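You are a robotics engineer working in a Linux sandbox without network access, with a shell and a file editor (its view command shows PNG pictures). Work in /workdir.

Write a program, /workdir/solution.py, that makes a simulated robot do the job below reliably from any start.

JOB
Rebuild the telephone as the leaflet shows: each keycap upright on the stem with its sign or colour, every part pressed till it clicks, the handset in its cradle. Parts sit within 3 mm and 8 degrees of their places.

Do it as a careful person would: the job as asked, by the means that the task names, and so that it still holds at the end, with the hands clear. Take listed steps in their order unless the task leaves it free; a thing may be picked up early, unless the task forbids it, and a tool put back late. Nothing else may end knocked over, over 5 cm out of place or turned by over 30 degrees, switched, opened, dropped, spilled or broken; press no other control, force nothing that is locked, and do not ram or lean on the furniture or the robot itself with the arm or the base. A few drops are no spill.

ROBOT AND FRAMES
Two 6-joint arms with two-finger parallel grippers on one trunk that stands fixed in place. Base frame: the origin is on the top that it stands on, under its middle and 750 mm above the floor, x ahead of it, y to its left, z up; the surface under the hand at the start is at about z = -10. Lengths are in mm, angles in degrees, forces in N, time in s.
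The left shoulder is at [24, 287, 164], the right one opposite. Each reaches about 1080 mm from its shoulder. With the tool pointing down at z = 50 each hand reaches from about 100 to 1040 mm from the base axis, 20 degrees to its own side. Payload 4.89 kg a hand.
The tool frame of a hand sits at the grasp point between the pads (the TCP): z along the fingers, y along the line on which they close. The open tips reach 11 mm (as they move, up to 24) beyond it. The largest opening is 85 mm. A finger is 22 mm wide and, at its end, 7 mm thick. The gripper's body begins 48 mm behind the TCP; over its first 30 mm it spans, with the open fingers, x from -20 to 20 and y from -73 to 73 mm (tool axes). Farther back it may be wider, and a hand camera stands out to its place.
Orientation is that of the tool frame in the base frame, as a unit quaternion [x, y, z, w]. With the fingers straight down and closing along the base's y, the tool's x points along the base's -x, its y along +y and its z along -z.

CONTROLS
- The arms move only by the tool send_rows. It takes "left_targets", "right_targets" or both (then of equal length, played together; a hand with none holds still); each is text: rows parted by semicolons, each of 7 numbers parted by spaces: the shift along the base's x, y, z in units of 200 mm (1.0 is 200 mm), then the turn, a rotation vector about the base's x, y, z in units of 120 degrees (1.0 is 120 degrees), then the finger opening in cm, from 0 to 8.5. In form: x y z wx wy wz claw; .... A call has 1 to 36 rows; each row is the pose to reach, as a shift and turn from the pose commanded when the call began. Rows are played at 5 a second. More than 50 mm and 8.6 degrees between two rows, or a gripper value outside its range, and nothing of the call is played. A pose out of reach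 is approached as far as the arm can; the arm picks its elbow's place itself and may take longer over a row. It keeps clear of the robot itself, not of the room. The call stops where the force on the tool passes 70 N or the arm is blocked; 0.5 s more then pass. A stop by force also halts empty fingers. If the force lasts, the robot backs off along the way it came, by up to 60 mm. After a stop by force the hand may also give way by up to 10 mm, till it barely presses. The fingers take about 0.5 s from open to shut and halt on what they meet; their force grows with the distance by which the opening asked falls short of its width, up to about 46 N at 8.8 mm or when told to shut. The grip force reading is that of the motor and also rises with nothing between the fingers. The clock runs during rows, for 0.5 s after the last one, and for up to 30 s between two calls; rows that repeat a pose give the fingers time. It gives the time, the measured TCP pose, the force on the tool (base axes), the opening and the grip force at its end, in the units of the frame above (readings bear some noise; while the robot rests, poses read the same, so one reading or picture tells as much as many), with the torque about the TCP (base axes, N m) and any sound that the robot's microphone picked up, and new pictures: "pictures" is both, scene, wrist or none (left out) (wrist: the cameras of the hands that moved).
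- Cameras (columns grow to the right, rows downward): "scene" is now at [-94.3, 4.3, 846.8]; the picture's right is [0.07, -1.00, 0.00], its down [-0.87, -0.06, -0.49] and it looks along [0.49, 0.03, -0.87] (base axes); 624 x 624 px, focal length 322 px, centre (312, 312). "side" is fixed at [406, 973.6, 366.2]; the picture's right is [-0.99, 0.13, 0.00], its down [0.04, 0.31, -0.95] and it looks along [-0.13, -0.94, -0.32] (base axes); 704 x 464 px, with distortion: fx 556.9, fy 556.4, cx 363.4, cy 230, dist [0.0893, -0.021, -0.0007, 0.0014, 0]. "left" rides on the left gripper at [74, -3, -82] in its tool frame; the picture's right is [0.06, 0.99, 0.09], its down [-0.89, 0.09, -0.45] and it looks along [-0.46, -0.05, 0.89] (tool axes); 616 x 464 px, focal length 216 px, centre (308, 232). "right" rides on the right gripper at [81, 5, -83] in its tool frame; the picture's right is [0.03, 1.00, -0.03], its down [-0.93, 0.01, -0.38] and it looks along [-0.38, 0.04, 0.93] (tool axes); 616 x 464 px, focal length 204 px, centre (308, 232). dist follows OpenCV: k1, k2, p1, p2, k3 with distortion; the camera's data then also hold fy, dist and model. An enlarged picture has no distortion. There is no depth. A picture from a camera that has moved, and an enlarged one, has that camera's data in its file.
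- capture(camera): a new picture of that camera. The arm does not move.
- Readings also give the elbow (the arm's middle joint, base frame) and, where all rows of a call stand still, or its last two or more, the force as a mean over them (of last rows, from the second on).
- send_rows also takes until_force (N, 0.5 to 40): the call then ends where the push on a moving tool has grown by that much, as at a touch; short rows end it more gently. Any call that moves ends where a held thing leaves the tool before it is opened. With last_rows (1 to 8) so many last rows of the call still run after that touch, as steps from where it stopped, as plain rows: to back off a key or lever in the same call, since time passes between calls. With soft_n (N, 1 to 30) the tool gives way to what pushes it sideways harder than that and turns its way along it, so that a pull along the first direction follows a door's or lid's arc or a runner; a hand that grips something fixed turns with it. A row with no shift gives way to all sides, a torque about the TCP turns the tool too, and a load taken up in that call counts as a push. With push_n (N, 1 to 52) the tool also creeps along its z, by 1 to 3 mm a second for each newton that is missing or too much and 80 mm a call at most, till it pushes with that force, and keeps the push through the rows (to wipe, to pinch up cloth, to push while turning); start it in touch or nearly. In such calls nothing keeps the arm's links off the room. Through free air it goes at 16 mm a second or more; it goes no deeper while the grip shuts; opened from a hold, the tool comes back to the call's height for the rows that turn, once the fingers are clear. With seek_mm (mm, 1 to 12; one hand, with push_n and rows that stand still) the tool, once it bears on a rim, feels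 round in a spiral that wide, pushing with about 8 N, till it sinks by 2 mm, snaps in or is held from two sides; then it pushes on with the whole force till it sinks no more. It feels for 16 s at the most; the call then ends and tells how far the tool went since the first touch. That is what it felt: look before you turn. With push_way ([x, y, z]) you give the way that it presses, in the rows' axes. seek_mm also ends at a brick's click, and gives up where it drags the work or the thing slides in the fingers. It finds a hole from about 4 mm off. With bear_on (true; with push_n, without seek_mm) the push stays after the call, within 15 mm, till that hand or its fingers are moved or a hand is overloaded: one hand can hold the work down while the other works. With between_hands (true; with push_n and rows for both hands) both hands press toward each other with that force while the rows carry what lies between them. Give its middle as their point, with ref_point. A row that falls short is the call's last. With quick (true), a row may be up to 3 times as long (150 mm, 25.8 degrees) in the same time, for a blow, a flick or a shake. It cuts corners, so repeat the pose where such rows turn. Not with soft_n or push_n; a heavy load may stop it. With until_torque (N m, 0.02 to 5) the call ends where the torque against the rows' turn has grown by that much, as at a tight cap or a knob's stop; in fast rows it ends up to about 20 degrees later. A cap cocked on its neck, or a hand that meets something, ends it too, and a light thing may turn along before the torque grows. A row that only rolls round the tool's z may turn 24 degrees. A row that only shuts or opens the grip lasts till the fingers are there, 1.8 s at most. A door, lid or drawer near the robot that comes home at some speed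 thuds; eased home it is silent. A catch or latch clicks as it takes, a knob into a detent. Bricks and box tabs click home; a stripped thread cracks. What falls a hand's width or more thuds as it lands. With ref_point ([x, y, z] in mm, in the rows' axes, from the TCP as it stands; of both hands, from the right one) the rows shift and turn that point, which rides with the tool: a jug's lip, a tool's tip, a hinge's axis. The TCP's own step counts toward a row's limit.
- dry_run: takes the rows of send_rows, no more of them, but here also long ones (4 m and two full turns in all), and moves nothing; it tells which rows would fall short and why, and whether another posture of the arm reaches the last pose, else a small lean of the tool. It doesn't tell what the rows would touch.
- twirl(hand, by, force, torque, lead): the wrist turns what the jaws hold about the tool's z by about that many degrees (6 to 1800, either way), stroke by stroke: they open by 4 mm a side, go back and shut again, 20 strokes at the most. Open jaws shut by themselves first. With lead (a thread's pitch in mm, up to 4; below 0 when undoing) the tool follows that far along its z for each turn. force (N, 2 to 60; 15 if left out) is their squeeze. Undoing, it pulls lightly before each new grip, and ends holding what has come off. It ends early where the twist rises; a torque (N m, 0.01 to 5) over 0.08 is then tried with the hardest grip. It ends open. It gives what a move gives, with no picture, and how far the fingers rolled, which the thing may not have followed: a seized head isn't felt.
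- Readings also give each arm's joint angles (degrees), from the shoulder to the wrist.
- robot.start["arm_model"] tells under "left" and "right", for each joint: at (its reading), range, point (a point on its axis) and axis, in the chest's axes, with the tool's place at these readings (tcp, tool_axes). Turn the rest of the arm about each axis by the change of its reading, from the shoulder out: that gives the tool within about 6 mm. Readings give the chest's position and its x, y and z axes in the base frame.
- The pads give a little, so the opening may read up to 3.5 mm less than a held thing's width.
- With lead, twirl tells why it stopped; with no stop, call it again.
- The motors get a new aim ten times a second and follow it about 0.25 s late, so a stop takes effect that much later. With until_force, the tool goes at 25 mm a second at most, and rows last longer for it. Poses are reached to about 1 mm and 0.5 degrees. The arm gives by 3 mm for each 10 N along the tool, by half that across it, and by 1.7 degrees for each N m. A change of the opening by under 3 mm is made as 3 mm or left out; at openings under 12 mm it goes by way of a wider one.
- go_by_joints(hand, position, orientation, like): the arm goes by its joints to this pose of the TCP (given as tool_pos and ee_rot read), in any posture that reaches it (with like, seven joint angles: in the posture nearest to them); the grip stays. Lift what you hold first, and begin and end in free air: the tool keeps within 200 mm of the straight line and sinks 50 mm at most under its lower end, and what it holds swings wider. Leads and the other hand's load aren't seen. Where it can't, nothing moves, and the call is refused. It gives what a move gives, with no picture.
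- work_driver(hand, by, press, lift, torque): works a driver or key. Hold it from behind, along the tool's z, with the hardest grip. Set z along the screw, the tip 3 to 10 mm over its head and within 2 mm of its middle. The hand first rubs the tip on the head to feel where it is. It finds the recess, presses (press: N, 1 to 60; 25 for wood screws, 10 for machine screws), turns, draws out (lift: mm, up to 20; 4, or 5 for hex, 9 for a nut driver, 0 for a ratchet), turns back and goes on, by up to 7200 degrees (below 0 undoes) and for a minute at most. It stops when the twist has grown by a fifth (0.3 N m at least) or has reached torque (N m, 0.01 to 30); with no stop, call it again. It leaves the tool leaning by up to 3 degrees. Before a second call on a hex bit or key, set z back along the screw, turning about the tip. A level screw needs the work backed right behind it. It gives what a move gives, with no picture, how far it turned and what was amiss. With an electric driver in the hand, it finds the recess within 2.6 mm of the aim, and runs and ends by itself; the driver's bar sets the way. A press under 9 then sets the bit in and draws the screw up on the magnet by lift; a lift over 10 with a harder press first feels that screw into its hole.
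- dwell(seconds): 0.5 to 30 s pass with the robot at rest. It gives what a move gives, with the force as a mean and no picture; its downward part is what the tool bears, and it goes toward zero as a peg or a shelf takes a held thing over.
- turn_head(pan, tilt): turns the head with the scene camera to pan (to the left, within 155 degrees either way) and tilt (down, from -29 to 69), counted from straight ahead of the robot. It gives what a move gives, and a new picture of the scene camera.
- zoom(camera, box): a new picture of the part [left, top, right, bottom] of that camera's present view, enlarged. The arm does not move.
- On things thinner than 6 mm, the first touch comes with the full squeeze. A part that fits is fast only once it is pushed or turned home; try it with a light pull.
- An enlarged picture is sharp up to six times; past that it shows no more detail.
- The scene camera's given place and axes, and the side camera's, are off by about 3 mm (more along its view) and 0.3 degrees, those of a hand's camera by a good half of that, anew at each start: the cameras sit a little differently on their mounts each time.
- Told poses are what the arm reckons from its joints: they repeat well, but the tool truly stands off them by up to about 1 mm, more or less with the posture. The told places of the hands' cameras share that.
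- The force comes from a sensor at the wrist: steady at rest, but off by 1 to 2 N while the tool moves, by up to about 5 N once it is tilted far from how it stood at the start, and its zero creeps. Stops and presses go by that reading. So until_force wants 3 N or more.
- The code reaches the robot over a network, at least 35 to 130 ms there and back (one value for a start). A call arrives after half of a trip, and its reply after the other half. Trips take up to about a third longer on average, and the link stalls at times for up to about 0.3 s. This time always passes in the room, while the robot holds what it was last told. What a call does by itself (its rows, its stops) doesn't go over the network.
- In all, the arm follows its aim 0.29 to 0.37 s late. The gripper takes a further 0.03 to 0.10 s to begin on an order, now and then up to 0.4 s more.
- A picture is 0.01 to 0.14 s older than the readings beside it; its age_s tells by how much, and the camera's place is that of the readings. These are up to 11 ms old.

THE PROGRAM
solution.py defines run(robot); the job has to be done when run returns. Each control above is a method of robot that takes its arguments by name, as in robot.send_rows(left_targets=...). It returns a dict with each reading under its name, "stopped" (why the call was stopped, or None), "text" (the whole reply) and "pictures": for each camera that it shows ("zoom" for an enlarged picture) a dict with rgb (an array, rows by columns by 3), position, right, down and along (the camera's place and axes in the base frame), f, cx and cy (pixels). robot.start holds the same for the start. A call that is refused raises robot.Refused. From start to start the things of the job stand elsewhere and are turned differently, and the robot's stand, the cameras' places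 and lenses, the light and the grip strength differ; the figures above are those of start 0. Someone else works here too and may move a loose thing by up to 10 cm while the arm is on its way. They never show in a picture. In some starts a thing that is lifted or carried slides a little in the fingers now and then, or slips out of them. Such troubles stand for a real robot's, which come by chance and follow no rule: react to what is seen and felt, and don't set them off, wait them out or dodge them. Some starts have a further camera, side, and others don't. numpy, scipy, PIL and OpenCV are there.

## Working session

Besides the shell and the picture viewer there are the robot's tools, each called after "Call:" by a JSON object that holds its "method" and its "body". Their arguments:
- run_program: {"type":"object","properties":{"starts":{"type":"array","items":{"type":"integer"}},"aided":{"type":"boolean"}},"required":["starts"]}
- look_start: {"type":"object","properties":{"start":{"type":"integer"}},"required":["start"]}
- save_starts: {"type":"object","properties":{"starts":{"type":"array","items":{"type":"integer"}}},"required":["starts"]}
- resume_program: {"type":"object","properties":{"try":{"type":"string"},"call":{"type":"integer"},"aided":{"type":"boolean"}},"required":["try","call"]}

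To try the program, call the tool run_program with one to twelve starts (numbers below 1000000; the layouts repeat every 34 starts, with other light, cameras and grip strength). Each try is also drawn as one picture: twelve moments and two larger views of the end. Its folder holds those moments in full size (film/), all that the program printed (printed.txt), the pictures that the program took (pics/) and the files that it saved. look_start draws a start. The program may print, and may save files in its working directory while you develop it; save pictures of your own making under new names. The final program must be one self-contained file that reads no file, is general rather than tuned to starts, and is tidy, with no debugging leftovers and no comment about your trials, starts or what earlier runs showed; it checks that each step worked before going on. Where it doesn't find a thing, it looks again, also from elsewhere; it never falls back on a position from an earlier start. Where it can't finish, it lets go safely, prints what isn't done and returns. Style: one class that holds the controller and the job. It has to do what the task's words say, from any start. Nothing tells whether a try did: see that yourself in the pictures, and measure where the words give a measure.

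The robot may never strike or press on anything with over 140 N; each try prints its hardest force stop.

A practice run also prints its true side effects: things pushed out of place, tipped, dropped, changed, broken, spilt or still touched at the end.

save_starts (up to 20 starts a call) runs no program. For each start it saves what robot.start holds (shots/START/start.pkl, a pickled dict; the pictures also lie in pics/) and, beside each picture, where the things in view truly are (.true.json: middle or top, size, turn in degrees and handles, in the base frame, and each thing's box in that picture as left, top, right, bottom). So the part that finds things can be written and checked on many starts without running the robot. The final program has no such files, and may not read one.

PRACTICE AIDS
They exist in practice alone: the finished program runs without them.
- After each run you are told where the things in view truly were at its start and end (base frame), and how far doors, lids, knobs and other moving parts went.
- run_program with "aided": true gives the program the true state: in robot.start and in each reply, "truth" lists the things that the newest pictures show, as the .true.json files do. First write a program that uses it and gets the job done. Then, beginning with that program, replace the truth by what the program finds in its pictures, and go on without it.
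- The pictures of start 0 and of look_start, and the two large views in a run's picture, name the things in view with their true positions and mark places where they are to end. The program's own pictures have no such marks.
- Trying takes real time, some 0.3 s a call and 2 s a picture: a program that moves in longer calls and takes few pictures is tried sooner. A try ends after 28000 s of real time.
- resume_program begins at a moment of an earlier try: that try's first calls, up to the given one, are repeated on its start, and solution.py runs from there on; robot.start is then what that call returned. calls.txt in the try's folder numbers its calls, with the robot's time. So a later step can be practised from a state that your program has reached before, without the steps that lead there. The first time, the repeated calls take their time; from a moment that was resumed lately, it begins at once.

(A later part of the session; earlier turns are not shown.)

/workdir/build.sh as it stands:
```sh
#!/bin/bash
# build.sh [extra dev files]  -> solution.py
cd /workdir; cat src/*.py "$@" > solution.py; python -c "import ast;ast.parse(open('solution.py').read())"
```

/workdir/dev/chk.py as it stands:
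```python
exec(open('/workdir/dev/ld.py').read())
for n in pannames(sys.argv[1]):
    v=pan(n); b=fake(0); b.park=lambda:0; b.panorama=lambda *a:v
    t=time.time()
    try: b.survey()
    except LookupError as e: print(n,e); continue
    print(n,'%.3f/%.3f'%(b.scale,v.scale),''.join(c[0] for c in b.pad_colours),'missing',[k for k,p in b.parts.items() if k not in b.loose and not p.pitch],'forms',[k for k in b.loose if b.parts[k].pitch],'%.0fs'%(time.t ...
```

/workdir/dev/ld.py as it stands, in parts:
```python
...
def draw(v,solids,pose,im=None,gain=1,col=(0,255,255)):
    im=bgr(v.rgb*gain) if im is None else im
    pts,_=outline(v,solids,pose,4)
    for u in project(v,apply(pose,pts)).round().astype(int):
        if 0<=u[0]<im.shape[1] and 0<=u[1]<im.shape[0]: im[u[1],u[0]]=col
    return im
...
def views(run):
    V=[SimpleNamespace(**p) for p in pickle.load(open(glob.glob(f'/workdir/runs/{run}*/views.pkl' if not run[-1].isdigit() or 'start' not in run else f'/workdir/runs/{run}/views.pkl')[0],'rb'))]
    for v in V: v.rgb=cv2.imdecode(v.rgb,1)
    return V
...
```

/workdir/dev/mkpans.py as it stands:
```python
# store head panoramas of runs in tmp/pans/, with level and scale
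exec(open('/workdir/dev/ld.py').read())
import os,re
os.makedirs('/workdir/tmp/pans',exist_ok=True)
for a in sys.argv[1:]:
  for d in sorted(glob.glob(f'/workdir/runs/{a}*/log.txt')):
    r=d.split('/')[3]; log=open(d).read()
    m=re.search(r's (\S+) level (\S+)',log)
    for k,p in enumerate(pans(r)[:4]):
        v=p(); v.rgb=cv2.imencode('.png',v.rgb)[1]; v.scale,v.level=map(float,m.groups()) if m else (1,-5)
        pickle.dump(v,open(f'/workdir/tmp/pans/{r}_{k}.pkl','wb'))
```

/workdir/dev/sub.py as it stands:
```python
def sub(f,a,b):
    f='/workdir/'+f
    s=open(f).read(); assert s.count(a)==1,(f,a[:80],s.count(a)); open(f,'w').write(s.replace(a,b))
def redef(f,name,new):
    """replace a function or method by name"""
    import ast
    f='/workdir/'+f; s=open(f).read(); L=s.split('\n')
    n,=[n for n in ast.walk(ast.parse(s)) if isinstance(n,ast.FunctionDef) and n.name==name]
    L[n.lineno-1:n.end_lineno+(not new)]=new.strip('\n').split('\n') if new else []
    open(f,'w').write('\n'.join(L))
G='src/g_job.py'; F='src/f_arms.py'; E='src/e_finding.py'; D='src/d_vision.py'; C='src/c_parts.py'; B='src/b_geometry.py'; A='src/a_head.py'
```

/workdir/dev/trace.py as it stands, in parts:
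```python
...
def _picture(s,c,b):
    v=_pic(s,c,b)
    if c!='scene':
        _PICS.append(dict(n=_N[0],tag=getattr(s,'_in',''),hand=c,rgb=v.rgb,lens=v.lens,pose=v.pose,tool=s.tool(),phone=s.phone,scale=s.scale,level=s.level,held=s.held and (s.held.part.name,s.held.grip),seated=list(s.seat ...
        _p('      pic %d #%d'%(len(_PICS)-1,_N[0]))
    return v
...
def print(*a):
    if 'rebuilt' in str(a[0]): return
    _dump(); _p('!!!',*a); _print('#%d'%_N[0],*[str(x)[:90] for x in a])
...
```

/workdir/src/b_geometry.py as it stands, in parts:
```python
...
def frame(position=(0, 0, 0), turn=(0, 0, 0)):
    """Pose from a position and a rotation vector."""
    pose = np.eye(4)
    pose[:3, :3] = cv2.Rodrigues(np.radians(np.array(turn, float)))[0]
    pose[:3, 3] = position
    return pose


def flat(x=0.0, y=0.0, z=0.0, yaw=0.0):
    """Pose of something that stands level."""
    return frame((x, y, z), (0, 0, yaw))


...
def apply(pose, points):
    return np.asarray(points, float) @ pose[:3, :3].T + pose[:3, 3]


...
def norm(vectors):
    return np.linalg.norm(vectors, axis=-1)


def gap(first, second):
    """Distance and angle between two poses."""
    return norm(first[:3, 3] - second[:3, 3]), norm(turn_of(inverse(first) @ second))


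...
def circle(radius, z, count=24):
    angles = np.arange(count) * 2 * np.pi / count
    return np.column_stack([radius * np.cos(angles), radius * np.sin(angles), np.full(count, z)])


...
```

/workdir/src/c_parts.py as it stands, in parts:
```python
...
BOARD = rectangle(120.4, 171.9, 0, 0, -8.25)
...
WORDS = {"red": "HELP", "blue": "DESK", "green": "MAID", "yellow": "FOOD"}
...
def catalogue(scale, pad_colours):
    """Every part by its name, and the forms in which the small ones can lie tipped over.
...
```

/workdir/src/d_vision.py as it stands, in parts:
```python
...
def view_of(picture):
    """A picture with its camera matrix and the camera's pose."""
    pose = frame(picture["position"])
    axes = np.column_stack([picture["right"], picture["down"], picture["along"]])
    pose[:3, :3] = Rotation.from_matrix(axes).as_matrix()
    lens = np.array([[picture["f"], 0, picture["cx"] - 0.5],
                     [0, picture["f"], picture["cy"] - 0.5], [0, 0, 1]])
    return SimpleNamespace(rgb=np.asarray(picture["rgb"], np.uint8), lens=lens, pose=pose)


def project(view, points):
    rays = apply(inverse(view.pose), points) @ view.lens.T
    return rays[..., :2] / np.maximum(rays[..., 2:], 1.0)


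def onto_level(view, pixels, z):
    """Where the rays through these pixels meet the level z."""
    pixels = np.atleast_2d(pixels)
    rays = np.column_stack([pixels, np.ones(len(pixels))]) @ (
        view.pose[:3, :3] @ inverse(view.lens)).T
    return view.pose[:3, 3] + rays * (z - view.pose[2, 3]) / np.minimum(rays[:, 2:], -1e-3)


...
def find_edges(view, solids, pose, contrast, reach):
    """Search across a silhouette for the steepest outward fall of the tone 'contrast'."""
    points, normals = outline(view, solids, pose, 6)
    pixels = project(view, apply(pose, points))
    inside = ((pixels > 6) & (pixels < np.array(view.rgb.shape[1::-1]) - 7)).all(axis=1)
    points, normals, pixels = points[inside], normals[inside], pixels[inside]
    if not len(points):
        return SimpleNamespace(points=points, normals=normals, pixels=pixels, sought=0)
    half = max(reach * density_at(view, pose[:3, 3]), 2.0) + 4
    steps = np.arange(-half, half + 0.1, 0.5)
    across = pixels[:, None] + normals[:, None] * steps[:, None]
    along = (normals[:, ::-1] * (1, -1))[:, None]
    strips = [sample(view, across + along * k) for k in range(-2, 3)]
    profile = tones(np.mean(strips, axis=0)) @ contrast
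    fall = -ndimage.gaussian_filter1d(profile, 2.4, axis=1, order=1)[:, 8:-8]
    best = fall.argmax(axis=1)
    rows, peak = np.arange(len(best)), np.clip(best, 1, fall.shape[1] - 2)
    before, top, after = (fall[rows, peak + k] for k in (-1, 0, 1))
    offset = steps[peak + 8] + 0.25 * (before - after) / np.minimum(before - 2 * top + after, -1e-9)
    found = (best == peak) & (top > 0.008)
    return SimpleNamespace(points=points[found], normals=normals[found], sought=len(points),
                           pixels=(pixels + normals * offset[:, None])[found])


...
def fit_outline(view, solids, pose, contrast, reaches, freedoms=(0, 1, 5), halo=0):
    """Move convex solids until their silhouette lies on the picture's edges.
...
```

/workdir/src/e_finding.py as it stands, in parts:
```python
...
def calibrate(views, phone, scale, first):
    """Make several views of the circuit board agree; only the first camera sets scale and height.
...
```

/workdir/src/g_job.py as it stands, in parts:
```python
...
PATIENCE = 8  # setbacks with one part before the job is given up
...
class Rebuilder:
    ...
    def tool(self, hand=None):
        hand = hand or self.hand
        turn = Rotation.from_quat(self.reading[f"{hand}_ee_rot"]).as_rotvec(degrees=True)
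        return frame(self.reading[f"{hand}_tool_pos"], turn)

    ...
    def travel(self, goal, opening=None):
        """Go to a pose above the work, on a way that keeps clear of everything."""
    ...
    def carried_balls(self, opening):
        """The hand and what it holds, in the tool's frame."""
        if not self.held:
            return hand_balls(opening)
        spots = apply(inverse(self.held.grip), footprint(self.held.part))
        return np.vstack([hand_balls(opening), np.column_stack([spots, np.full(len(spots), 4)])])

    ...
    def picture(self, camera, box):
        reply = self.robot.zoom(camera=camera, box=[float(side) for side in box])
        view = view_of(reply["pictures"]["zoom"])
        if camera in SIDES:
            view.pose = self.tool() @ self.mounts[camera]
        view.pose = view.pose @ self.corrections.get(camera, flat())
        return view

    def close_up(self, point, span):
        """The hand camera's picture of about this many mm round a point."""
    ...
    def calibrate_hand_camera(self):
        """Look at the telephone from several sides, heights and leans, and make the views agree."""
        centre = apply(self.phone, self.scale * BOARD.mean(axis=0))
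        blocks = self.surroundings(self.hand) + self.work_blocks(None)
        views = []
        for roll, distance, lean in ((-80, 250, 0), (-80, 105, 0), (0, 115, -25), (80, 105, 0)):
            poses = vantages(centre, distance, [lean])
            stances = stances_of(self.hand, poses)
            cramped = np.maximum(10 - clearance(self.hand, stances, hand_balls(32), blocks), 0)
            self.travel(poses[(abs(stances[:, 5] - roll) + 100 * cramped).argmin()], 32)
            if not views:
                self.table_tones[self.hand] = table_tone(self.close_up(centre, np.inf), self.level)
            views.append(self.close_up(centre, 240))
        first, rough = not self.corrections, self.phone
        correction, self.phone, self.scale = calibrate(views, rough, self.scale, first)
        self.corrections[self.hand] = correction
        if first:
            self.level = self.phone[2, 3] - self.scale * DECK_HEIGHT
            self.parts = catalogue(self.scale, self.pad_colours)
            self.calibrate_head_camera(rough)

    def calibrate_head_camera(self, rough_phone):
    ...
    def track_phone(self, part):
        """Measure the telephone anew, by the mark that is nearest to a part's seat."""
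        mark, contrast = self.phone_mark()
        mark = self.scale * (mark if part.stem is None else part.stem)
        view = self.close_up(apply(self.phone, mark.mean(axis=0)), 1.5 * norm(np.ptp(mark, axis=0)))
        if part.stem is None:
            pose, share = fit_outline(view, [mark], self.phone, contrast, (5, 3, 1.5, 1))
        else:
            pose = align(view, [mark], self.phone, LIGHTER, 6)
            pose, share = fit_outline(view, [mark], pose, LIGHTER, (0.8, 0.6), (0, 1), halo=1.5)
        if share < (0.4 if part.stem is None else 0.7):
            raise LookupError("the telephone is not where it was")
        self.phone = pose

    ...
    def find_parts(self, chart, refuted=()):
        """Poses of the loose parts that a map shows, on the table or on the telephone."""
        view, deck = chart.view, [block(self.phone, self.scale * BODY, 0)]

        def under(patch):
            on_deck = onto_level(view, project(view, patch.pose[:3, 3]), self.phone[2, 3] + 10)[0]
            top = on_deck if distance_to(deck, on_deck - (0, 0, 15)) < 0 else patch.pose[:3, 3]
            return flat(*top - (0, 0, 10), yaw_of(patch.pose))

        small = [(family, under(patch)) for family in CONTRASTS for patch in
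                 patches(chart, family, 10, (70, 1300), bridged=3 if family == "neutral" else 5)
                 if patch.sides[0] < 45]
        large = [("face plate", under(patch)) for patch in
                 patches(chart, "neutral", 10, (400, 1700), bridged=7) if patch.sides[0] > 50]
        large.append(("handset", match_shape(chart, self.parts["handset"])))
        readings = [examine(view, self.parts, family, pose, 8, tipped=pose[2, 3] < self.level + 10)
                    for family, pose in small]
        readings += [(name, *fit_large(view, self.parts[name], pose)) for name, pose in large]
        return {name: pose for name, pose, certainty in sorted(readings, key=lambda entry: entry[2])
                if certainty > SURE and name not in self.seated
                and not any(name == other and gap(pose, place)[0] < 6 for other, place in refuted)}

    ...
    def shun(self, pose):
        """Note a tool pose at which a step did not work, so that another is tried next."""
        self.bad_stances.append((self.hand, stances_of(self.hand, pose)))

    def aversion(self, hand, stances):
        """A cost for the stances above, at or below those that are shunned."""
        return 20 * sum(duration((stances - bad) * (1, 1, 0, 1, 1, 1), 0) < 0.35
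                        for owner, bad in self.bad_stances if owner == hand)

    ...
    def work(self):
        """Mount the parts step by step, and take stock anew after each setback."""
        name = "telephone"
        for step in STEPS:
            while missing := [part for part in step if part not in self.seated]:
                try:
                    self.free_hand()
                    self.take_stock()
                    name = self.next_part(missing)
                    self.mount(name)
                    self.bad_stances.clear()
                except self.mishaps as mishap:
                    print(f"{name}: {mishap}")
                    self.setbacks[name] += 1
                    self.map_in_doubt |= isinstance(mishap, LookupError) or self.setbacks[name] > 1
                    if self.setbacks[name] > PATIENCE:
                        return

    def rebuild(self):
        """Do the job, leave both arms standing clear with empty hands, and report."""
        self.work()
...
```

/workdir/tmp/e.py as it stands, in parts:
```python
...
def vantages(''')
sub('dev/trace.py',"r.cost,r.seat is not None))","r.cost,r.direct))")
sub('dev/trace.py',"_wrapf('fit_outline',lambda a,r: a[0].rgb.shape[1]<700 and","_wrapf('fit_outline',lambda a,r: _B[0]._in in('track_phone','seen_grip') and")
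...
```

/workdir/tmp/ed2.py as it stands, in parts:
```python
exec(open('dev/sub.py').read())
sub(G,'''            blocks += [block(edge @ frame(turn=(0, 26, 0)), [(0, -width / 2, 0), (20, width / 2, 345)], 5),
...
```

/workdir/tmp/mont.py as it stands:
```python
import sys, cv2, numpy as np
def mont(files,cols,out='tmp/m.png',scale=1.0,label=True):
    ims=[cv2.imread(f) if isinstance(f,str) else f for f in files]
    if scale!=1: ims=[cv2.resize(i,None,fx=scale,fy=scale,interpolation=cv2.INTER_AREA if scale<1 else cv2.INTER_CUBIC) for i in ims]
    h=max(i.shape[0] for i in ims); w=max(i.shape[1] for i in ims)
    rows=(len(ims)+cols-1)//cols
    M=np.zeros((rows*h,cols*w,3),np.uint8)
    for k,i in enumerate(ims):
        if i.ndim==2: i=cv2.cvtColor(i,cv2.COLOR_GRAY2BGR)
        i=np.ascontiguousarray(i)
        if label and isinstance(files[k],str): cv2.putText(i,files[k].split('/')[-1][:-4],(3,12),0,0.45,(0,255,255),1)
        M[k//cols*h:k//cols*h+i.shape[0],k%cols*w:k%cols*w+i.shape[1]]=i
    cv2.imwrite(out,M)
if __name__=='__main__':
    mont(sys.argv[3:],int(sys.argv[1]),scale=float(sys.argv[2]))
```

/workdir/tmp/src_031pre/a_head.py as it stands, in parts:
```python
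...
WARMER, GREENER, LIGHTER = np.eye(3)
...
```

Call:
{"method": "run_program", "body": {"starts": [71,77,78,80], "aided": true}}

```text
start 71: the program ran to its end; ended at 572 s after 392 calls; force stops 0; side effects: none; picture: runs/034_start71/film.png
truly, at the start (base frame, mm): telephone base middle [322.0, 10.0, 15.0], turned -95.0 degrees; washed handset middle [233.0, 432.0, 12.0], turned -65.0 degrees; one keycap middle [281.0, -230.0, 2.0], turned -86.0 degrees; two keycap middle [454.0, -244.0, 2.0], turned -18.0 degrees; three keycap middle [328.0, 150.0, 2.0], turned -174.0 degrees; four keycap middle [231.0, -127.0, 2.0], turned 85.0 degrees; five keycap middle [306.0, -157.0, 2.0], turned 20.0 degrees; six keycap middle [269.0, 164.0, 2.0], turned -162.0 degrees; seven keycap middle [113.0, -94.0, 2.0], turned -118.0 degrees; eight keycap middle [392.0, 293.0, 2.0], turned 47.0 degrees; nine keycap middle [174.0, -124.0, 2.0], turned 62.0 degrees; star keycap middle [127.0, 78.0, 2.0], turned -20.0 degrees; zero keycap middle [311.0, 203.0, 2.0], turned 47.0 degrees; hash keycap middle [227.0, 302.0, 2.0], turned -86.0 degrees; help keycap middle [149.0, 246.0, 2.0], turned -42.0 degrees; reception keycap middle [135.0, -46.0, 2.0], turned -111.0 degrees
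truly, at the end (base frame, mm): telephone base middle [317.0, 12.0, 15.0], turned -96.0 degrees; washed handset middle [324.0, 80.0, 43.0], turned -97.0 degrees; one keycap middle [315.0, 7.0, 33.0], turned -95.0 degrees; two keycap middle [312.0, -23.0, 33.0], turned -95.0 degrees; three keycap middle [309.0, -54.0, 33.0], turned -96.0 degrees; four keycap middle [291.0, 10.0, 33.0], turned -95.0 degrees; five keycap middle [288.0, -21.0, 33.0], turned -96.0 degrees; six keycap middle [284.0, -51.0, 33.0], turned -95.0 degrees; seven keycap middle [266.0, 12.0, 33.0], turned -95.0 degrees; eight keycap middle [263.0, -18.0, 33.0], turned -96.0 degrees; nine keycap middle [260.0, -49.0, 33.0], turned -96.0 degrees; star keycap middle [242.0, 15.0, 33.0], turned -96.0 degrees; zero keycap middle [239.0, -16.0, 33.0], turned -95.0 degrees; hash keycap middle [236.0, -46.0, 33.0], turned -96.0 degrees; help keycap middle [373.0, 11.0, 33.0], turned -96.0 degrees; reception keycap middle [370.0, -16.0, 33.0], turned -96.0 degrees
FO:1 HE:1 MA:1 DE:0 1:1 2:1 4:1 5:0 3:1 6:1 9:0 0:1 8:1 7:1 *:1 #:1 fa:1 kn:0 ho:1 ha:0
seated 20 t=572 real=512 cpu=28

start 77: the program ran to its end; ended at 548 s after 377 calls; force stops 0; side effects: none; picture: runs/034_start77/film.png
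truly, at the start (base frame, mm): telephone base middle [306.0, -36.0, 18.0], turned -88.0 degrees; washed handset middle [319.0, 394.0, 15.0], turned -80.0 degrees; one keycap middle [282.0, -208.0, 4.0], turned -108.0 degrees; two keycap middle [190.0, -305.0, 4.0], turned 112.0 degrees; three keycap middle [440.0, 18.0, 4.0], turned -29.0 degrees; four keycap middle [318.0, 168.0, 4.0], turned -87.0 degrees; five keycap middle [259.0, 170.0, 4.0], turned -154.0 degrees; six keycap middle [288.0, -173.0, 4.0], turned 36.0 degrees; seven keycap middle [358.0, 233.0, 4.0], turned 25.0 degrees; eight keycap middle [138.0, 169.0, 4.0], turned -73.0 degrees; nine keycap middle [437.0, -215.0, 4.0], turned 119.0 degrees; star keycap middle [267.0, -291.0, 4.0], turned -170.0 degrees; zero keycap middle [72.0, 222.0, 4.0], turned 39.0 degrees; hash keycap middle [79.0, -64.0, 4.0], turned 174.0 degrees; help keycap middle [123.0, -52.0, 4.0], turned -56.0 degrees; reception keycap middle [196.0, 146.0, 4.0], turned 180.0 degrees
truly, at the end (base frame, mm): telephone base middle [302.0, -35.0, 18.0], turned -89.0 degrees; washed handset middle [301.0, 38.0, 47.0], turned -88.0 degrees; one keycap middle [300.0, -40.0, 36.0], turned -89.0 degrees; two keycap middle [301.0, -72.0, 36.0], turned -89.0 degrees; three keycap middle [302.0, -104.0, 36.0], turned -89.0 degrees; four keycap middle [275.0, -40.0, 36.0], turned -89.0 degrees; five keycap middle [276.0, -72.0, 36.0], turned -89.0 degrees; six keycap middle [276.0, -104.0, 36.0], turned -87.0 degrees; seven keycap middle [249.0, -41.0, 36.0], turned -88.0 degrees; eight keycap middle [250.0, -73.0, 36.0], turned -89.0 degrees; nine keycap middle [251.0, -105.0, 36.0], turned -88.0 degrees; star keycap middle [224.0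, -41.0, 36.0], turned -88.0 degrees; zero keycap middle [225.0, -73.0, 36.0], turned -89.0 degrees; hash keycap middle [225.0, -105.0, 36.0], turned -89.0 degrees; help keycap middle [360.0, -29.0, 36.0], turned -89.0 degrees; reception keycap middle [361.0, -56.0, 36.0], turned -88.0 degrees
DE:1 MA:1 HE:1 FO:2 1:0 4:0 6:1 2:0 5:1 3:0 *:0 7:1 9:0 8:0 0:1 #:0 fa:0 kn:0 ho:0 ha:0
seated 20 t=548 real=501 cpu=35

start 78: the program ran to its end; ended at 626 s after 414 calls; force stops 0; side effects: none; picture: runs/034_start78/film.png
truly, at the start (base frame, mm): telephone base middle [313.0, -114.0, 17.0], turned -88.0 degrees; washed handset middle [200.0, 304.0, 14.0], turned 119.0 degrees; one keycap middle [363.0, -337.0, 3.0], turned -98.0 degrees; two keycap middle [358.0, 74.0, 3.0], turned -1.0 degrees; three keycap middle [279.0, -342.0, 3.0], turned -98.0 degrees; four keycap middle [341.0, 291.0, 3.0], turned -107.0 degrees; five keycap middle [165.0, -332.0, 3.0], turned 108.0 degrees; six keycap middle [321.0, -251.0, 3.0], turned 136.0 degrees; seven keycap middle [85.0, -250.0, 3.0], turned 123.0 degrees; eight keycap middle [205.0, -365.0, 3.0], turned -157.0 degrees; nine keycap middle [85.0, 30.0, 3.0], turned 44.0 degrees; star keycap middle [304.0, -310.0, 3.0], turned -10.0 degrees; zero keycap middle [272.0, 109.0, 3.0], turned 152.0 degrees; hash keycap middle [267.0, 63.0, 3.0], turned -115.0 degrees; help keycap middle [168.0, -584.0, 3.0], turned 142.0 degrees; reception keycap middle [129.0, 196.0, 3.0], turned 105.0 degrees
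truly, at the end (base frame, mm): telephone base middle [311.0, -112.0, 17.0], turned -88.0 degrees; washed handset middle [309.0, -37.0, 47.0], turned 92.0 degrees; one keycap middle [309.0, -118.0, 36.0], turned -88.0 degrees; two keycap middle [310.0, -150.0, 36.0], turned -88.0 degrees; three keycap middle [310.0, -183.0, 36.0], turned -88.0 degrees; four keycap middle [282.0, -118.0, 36.0], turned -88.0 degrees; five keycap middle [283.0, -151.0, 36.0], turned -89.0 degrees; six keycap middle [284.0, -184.0, 36.0], turned -87.0 degrees; seven keycap middle [256.0, -119.0, 36.0], turned -89.0 degrees; eight keycap middle [257.0, -152.0, 36.0], turned -89.0 degrees; nine keycap middle [258.0, -185.0, 36.0], turned -88.0 degrees; star keycap middle [230.0, -120.0, 36.0], turned -88.0 degrees; zero keycap middle [231.0, -153.0, 36.0], turned -88.0 degrees; hash keycap middle [232.0, -186.0, 36.0], turned -88.0 degrees; help keycap middle [370.0, -106.0, 36.0], turned -89.0 degrees; reception keycap middle [371.0, -134.0, 36.0], turned -88.0 degrees
#323 9: it has slid in the fingers
FO:1 MA:1 DE:1 HE:0 2:1 1:1 4:1 6:1 3:1 5:0 #:0 *:1 0:0 7:1 8:0 9:1 fa:0 kn:0 ho:1 ha:0
seated 20 t=626 real=599 cpu=53

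start 80: the program ran to its end; ended at 647 s after 426 calls; force stops 0; side effects: none; picture: runs/034_start80/film.png
truly, at the start (base frame, mm): telephone base middle [312.0, -139.0, 20.0], turned -89.0 degrees; washed handset middle [298.0, 207.0, 17.0], turned 90.0 degrees; one keycap middle [430.0, -573.0, 6.0], turned 87.0 degrees; two keycap middle [463.0, -12.0, 6.0], turned 166.0 degrees; three keycap middle [385.0, -273.0, 6.0], turned 55.0 degrees; four keycap middle [212.0, 4.0, 6.0], turned 19.0 degrees; five keycap middle [283.0, 61.0, 6.0], turned 131.0 degrees; six keycap middle [203.0, -402.0, 6.0], turned 174.0 degrees; seven keycap middle [132.0, -174.0, 6.0], turned -57.0 degrees; eight keycap middle [154.0, -264.0, 6.0], turned 110.0 degrees; nine keycap middle [414.0, -452.0, 6.0], turned 121.0 degrees; star keycap middle [432.0, 118.0, 6.0], turned -170.0 degrees; zero keycap middle [466.0, -330.0, 6.0], turned -70.0 degrees; hash keycap middle [55.0, -284.0, 6.0], turned 138.0 degrees; help keycap middle [121.0, -6.0, 6.0], turned -144.0 degrees; reception keycap middle [93.0, -140.0, 6.0], turned 110.0 degrees
truly, at the end (base frame, mm): telephone base middle [311.0, -138.0, 20.0], turned -89.0 degrees; washed handset middle [312.0, -65.0, 49.0], turned 90.0 degrees; one keycap middle [309.0, -144.0, 39.0], turned -89.0 degrees; two keycap middle [310.0, -176.0, 39.0], turned -90.0 degrees; three keycap middle [310.0, -208.0, 39.0], turned -89.0 degrees; four keycap middle [283.0, -144.0, 39.0], turned -89.0 degrees; five keycap middle [284.0, -176.0, 39.0], turned -90.0 degrees; six keycap middle [284.0, -209.0, 39.0], turned -88.0 degrees; seven keycap middle [258.0, -144.0, 39.0], turned -89.0 degrees; eight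 keycap middle [258.0, -177.0, 39.0], turned -90.0 degrees; nine keycap middle [258.0, -209.0, 39.0], turned -89.0 degrees; star keycap middle [232.0, -144.0, 39.0], turned -89.0 degrees; zero keycap middle [232.0, -177.0, 39.0], turned -89.0 degrees; hash keycap middle [232.0, -209.0, 39.0], turned -89.0 degrees; help keycap middle [370.0, -133.0, 39.0], turned -90.0 degrees; reception keycap middle [370.0, -161.0, 39.0], turned -89.0 degrees
#328 face plate: it has slid in the fingers
#391 handset: it has slipped out of the fingers
FO:1 MA:0 DE:1 HE:0 4:0 2:1 3:1 1:0 5:1 6:0 7:1 8:0 0:0 *:1 9:1 #:0 fa:0 kn:0 ho:1 ha:0
seated 20 t=647 real=592 cpu=37
```

```bash
cd /workdir && python dev/mkpans.py 034 >/dev/null 2>&1; rm -rf runs/034*/pics; python - <<'EOF'
import re,glob
from collections import Counter
R=re.compile(r'\s+#(\d+) t=(\S+) \w n=(\d+) \[(.*?)\] F \[(.*?)\] w (\S+) (.*)')
out=[];S=[];G=[];X=[]
for log in sorted(glob.glob('/workdir/runs/0[23]*/log.txt')):
    L=open(log).read().split('\n')
    for i,l in enumerate(L):
        if '> mount' in l: name=l[10:]
        if l.startswith('  > press 5'):
            j=i+1
            while R.match(L[j]) and 'snap' not in L[j]: j+=1
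            out.append('%s:%d:%s'%(name[:2],j-i,R.match(L[j]) and round(eval(R.match(L[j])[5])[2])))
        if '> track_phone' in l and 'fit_outline' in L[i+2] and log.split('/')[-2]>'026': S.append((float(L[i+2].split()[-1]),name,log.split('/')[-2][1:].replace('_start',':')))
        if l.startswith('      examine') and log.split('/')[-2]>'030': X.append((float(l.split()[-1]),l.split()[1],log.split('/')[-2][1:].replace('_start',':')))
print(*out); print(sorted(S)[:12]); print(sorted(X)[:16])
EOF
```

```text
fa:1:47 HE:1:50 4:1:52 fa:1:50 9:1:44 8:1:43 9:1:42 fa:1:52 fa:1:44 fa:1:46 fa:1:47 fa:1:50 6:1:44 fa:1:51 6:1:41 fa:1:50 kn:1:48 fa:1:48 HE:1:46 fa:1:49 9:1:43 fa:1:49 6:1:47 fa:1:46 fa:1:44 5:1:44 #:1:46 *:1:54 fa:1:51 HE:3:None fa:1:47 fa:1:42 fa:1:45 kn:1:50 fa:1:51 kn:1:49 7:1:49 fa:1:49 fa:1:45 fa:1:47 9:1:44 fa:1:44 kn:1:48 fa:1:46 fa:1:50 fa:1:42 fa:1:51 fa:1:46 kn:1:47 fa:1:44 6:1:42 fa:1:49 fa:1:49 ho:1:46 fa:1:45 kn:1:43 5:1:45 HE:1:50 fa:1:45 2:1:45 fa:1:45 kn:1:43 fa:1:49 9:1:44 fa:1:44 fa:1:45 6:1:47 fa:1:44 8:1:43 #:1:41 fa:1:52
[(0.13, 'FOOD', '33:76'), (0.18, 'knob', '33:71'), (0.36, '9', '32:68'), (0.43, '*', '26:47'), (0.43, '*', '32:81'), (0.49, '*', '28:3'), (0.5, '*', '26:36'), (0.52, '*', '30:46'), (0.53, '#', '30:44'), (0.53, '*', '28:4'), (0.53, '*', '31:49'), (0.53, '4', '26:45')]
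[(0.0, 'hook', '32:79'), (0.602, 'knob', '33:71'), (0.653, 'hook', '32:68'), (0.674, 'hook', '32:68'), (0.808, 'hook', '31:49'), (0.838, 'hook', '34:78'), (0.86, 'hook', '32:53'), (0.87, 'hook', '33:74'), (0.881, 'hook', '30:42'), (0.925, 'hook', '30:37'), (0.949, 'hook', '31:48'), (0.956, 'knob', '30:37'), (0.956, 'knob', '30:41'), (0.956, 'knob', '30:46'), (0.956, 'knob', '30:46'), (0.957, 'knob', '30:43')]
```

```bash
cd /workdir && cat > tmp/t5.py <<'EOF'
exec(open('/workdir/dev/ld.py').read())
import re
ims=[]
for run in ('031_start49','034_start78','032_start53','033_start74'):
    t=open(f'runs/{run}/log.txt').read(); V=views(run)
    m=min(re.findall(r'pic (\d+) #\d+\n\s+examine hook cap \((\S+) (\S+) (\S+)\|(\S+)\) (\S+)',t),key=lambda m:m[5])
    v=V[int(m[0])]; p=flat(*map(float,m[1:5])); part=catalogue(v.scale,list(WORDS))['hook cap']
    print(run,m,fit_outline(v,part.solids,p,WARMER,(1.5,1.1),halo=1.5)[1])
    im=draw(v,part.solids,p,gain=1.5)
    for u in find_edges(v,part.solids,p,WARMER,1.1).pixels.round().astype(int): cv2.circle(im,tuple(u),2,(0,0,255),-1)
    ims.append(im)
for run in ('032_start81','031_start49'):
    t=open(f'runs/{run}/log.txt').read(); V=views(run)
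    m=re.findall(r'track_phone \*\n\s+pic (\d+) #\d+\n\s+fit_outline \((\S+) (\S+) (\S+)\|(\S+)\)',t)[0]
    v=V[int(m[0])]; p=flat(*map(float,m[1:5]))
    im=draw(v,[v.scale*BOARD],p,gain=1.5)
    for u in find_edges(v,[v.scale*BOARD],p,GREENER,1).pixels.round().astype(int): cv2.circle(im,tuple(u),2,(0,0,255),-1)
    ims.append(im)
mont(ims,3,scale=.75)
EOF
python tmp/t5.py
```

```text
031_start49 ('112', '120.3', '-62.6', '-1.3', '-162.9', '0.808') 0.6632653061224489
034_start78 ('94', '11.2', '-193.5', '-3.9', '102.7', '0.838') 0.6588235294117647
032_start53 ('78', '335.4', '327.9', '-1.3', '-124.8', '0.860') 0.7662337662337663
033_start74 ('82', '207.4', '-370.4', '-2.6', '29.6', '0.870') 0.7435897435897436
```

View /workdir/tmp/m.png

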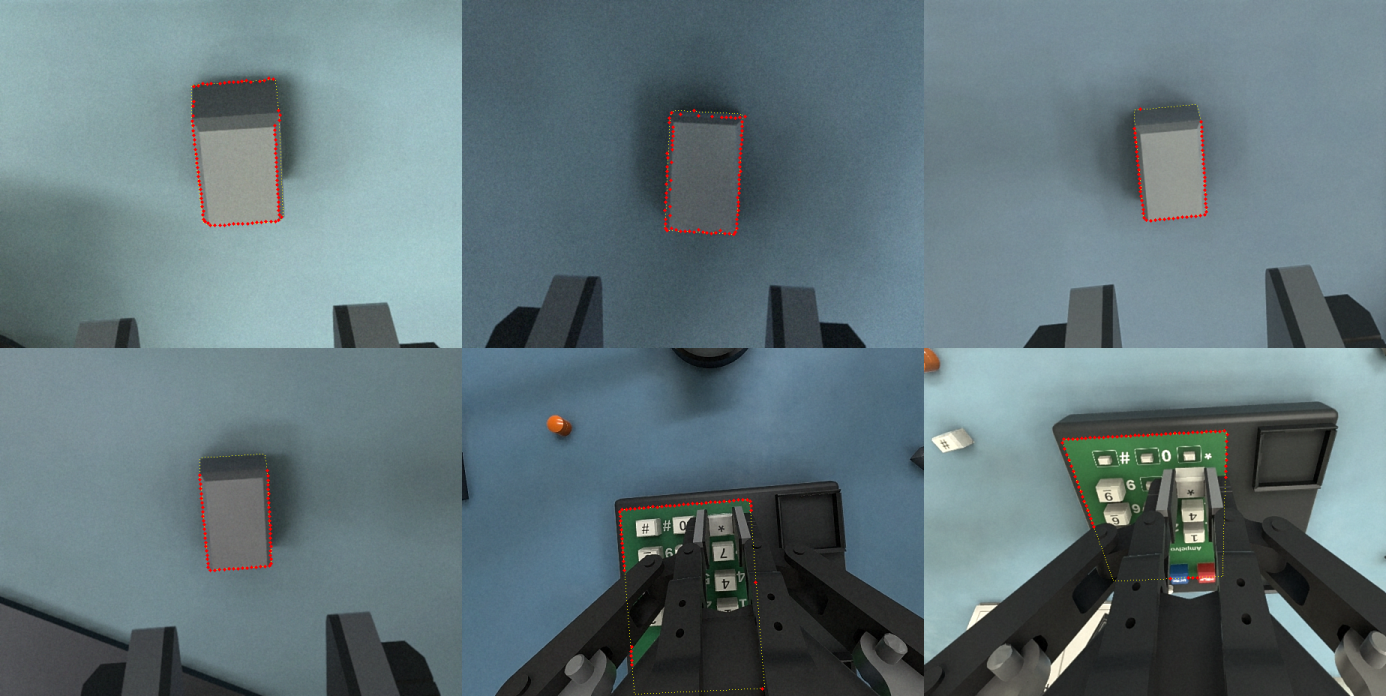

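```bash
cd /workdir && python - <<'EOF'
exec(open('dev/sub.py').read())
sub(D,'"""A picture with its camera matrix and the camera\'s pose."""','"""A picture with its camera matrix, the camera\'s pose, and balls that block its sight."""')
sub(D,'''    return SimpleNamespace(rgb=np.asarray(picture["rgb"], np.uint8), lens=lens, pose=pose)
''','''    return SimpleNamespace(rgb=np.uint8(picture["rgb"]), lens=lens, pose=pose, blinds=[])
''')
sub(D,'''def onto_level(''','''def in_sight(view, points):
    """Which points lie well inside the picture, and behind none of its blinds."""
    pixels, rays = project(view, points), points - view.pose[:3, 3]
    seen = ((pixels > 6) & (pixels < np.array(view.rgb.shape[1::-1]) - 7)).all(axis=1)
    for centre, radius in view.blinds:
        seen &= norm(np.cross(rays, centre - view.pose[:3, 3])) > radius * norm(rays)
    return seen


def onto_level(''')
sub(D,'''    pixels = project(view, apply(pose, points))
    inside = ((pixels > 6) & (pixels < np.array(view.rgb.shape[1::-1]) - 7)).all(axis=1)
    points, normals, pixels = points[inside], normals[inside], pixels[inside]
''','''    seen = in_sight(view, apply(pose, points))
    points, normals = points[seen], normals[seen]
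    pixels = project(view, apply(pose, points))
''')
sub(G,'''            view.pose = self.tool() @ self.mounts[camera]
''','''            view.pose = self.tool() @ self.mounts[camera]
            fingers = finger_balls(self.width)
            view.blinds = list(zip(apply(self.tool(), fingers[:, :3]), fingers[:, 3]))
''')
redef(F,'hand_balls','''
def finger_balls(opening):
    """Both fingers with their linkage, in the tool's frame."""
    half = opening / 2
    finger = [(x, half + 3.8, z, 3.9) for x in (-7.5, 0, 7.5) for z in (20, 13, 6, -1)]
    finger += [(x, half + out, z, radius) for x in (-9, 9)
               for out, z, radius in ((9, -14, 10), (22, -27, 13), (34, -46, 16))]
    finger += [(0, 52, -68, 23), (0, 22, -62, 26)]
    return np.vstack([finger, np.multiply(finger, (1, -1, 1, 1))])


def hand_balls(opening):
    """Fingers, gripper body and camera, in the tool's frame."""
    body = [(0, 0, z, 42) for z in (-105, -135, -165, -200, -235, -262)]
    body += [ball for y in (-14, 14) for ball in ((-42, y, -98, 22), (78, y, -100, 28))]
    return np.vstack([finger_balls(opening), body])
''')
sub(G,'''and not any(name == other and gap(pose, place)[0] < 6 for other, place in refuted)}''','''and sum(name == other and gap(pose, place)[0] < 6 for other, place in refuted) < 2}''')
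sub(G,'''        """Poses of the loose parts that a map shows, on the table or on the telephone."""
''','''        """Poses of the loose parts that a map shows, unless two close looks have refuted them."""
''')
sub(G,'''                    self.map_in_doubt |= isinstance(mishap, LookupError) or self.setbacks[name] > 1
                    if self.setbacks[name] > PATIENCE:
                        return
''','''                    self.map_in_doubt |= isinstance(mishap, LookupError) or self.setbacks[name] > 1
                    if self.setbacks[name] > PATIENCE:
                        return
                    if self.setbacks[name] > 1:
                        self.shun(self.aim)
''')
sub(G,'''            self.travel(poses[(abs(stances[:, 5] - roll) + 100 * cramped).argmin()], 32)
''','''            costs = abs(stances[:, 5] - roll) + 100 * cramped + self.aversion(self.hand, stances)
            self.travel(poses[costs.argmin()], 32)
''')
sub(G,'''            views.append(self.close_up(centre, 240))
''','''            views.append(self.close_up(centre, 240))
            stops.append(self.aim)
''')
sub(G,'''        views = []
''','''        views, stops = [], []
''')
sub(G,'''        correction, self.phone, self.scale = calibrate(views, rough, self.scale, first)
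''','''        try:
            correction, self.phone, self.scale = calibrate(views, rough, self.scale, first)
        except self.mishaps:
            for pose in stops:
                self.shun(pose)
            raise
''')
s=open('dev/ld.py').read()
s+='''
_views,_pan=views,pan
def views(run):
    V=_views(run)
    for v in V:
        f=finger_balls(getattr(v,'width',16 if v.held else 32)); v.blinds=list(zip(apply(v.tool,f[:,:3]),f[:,3]))
    return V
def pan(n):
    v=_pan(n); v.blinds=[]; return v
'''
open('dev/ld.py','w').write(s)
s=open('dev/trace.py').read().replace("tool=s.tool(),","tool=s.tool(),width=s.width,"); open('dev/trace.py','w').write(s)
EOF
cat > tmp/t6.py <<'EOF'
exec(open('/workdir/dev/ld.py').read())
import re
rng=np.random.default_rng(0); T=[];Fa=[];t0=time.time()
for log in sorted(glob.glob('runs/03[234]*/log.txt')):
    run=log.split('/')[1]; t=open(log).read(); V=views(run)
    for m in re.findall(r'track_phone (.*)\n\s+pic (\d+) #\d+\n\s+fit_outline \((\S+) (\S+) (\S+)\|(\S+)\).* (\S+)\n',t):
        if m[0] in('knob','hook cap','handset'): continue
        v=V[int(m[1])]; p=flat(*map(float,m[2:6])); B=[v.scale*BOARD]
        q,s=fit_outline(v,B,v.phone,GREENER,(5,3,1.5,1)); T.append((round(s,2),float(m[6]),round(gap(p,q)[0],1),m[0],run))
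        if rng.uniform()<.4:
            g=p@flat(*rng.uniform(-15,15,2),0,rng.uniform(-3,3))
            q,s=fit_outline(v,B,g,GREENER,(5,3,1.5,1))
            if gap(p,q)[0]>1: Fa.append(round(s,2))
print(len(T),time.time()-t0); print(*[' '.join(map(str,x)) for x in sorted(T)[:10]],sep=' | '); print(*[' '.join(map(str,x)) for x in sorted(T,key=lambda x:-x[2])[:8]],sep=' | '); print(len(Fa),np.sort(Fa)[::-1][:20])
EOF
python tmp/t6.py
```

```text
342 20.879188537597656
0.13 0.13 0.1 FOOD 033_start76 | 0.48 0.36 1.9 9 032_start68 | 0.62 0.62 0.1 face plate 034_start80 | 0.64 0.64 0.0 face plate 032_start81 | 0.64 0.64 0.1 face plate 033_start76 | 0.69 0.69 0.0 face plate 033_start73 | 0.69 0.69 0.1 face plate 032_start72 | 0.7 0.7 0.0 face plate 034_start78 | 0.7 0.7 0.1 face plate 032_start70 | 0.7 0.7 0.1 face plate 033_start79
0.48 0.36 1.9 9 032_start68 | 0.98 0.74 0.3 3 032_start72 | 0.92 0.85 0.3 7 032_start79 | 0.96 0.64 0.2 8 033_start73 | 0.8 0.62 0.2 * 034_start80 | 0.98 0.98 0.1 HELP 032_start53 | 0.95 0.8 0.1 FOOD 032_start53 | 0.94 0.81 0.1 5 032_start53
104 [0.98 0.81 0.73 0.71 0.7  0.69 0.69 0.67 0.65 0.63 0.63 0.61 0.59 0.59 0.59 0.58 0.58 0.58 0.55 0.55]
```

```bash
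cd /workdir && python - <<'EOF'
exec(open('dev/sub.py').read())
sub(G,'if share < (0.4 if part.stem is None else 0.7):','if share < (0.52 if part.stem is None else 0.7):')
EOF
./build.sh dev/trace.py; awk 'length>100 {print FILENAME":"FNR}' src/*.py; python dev/chk.py '034*71_0'; rm -rf tmp/src_035; cp -r src tmp/src_035
```

```text
034_start71_0 0.961/0.953 rbgy missing [] forms [] 8s
```

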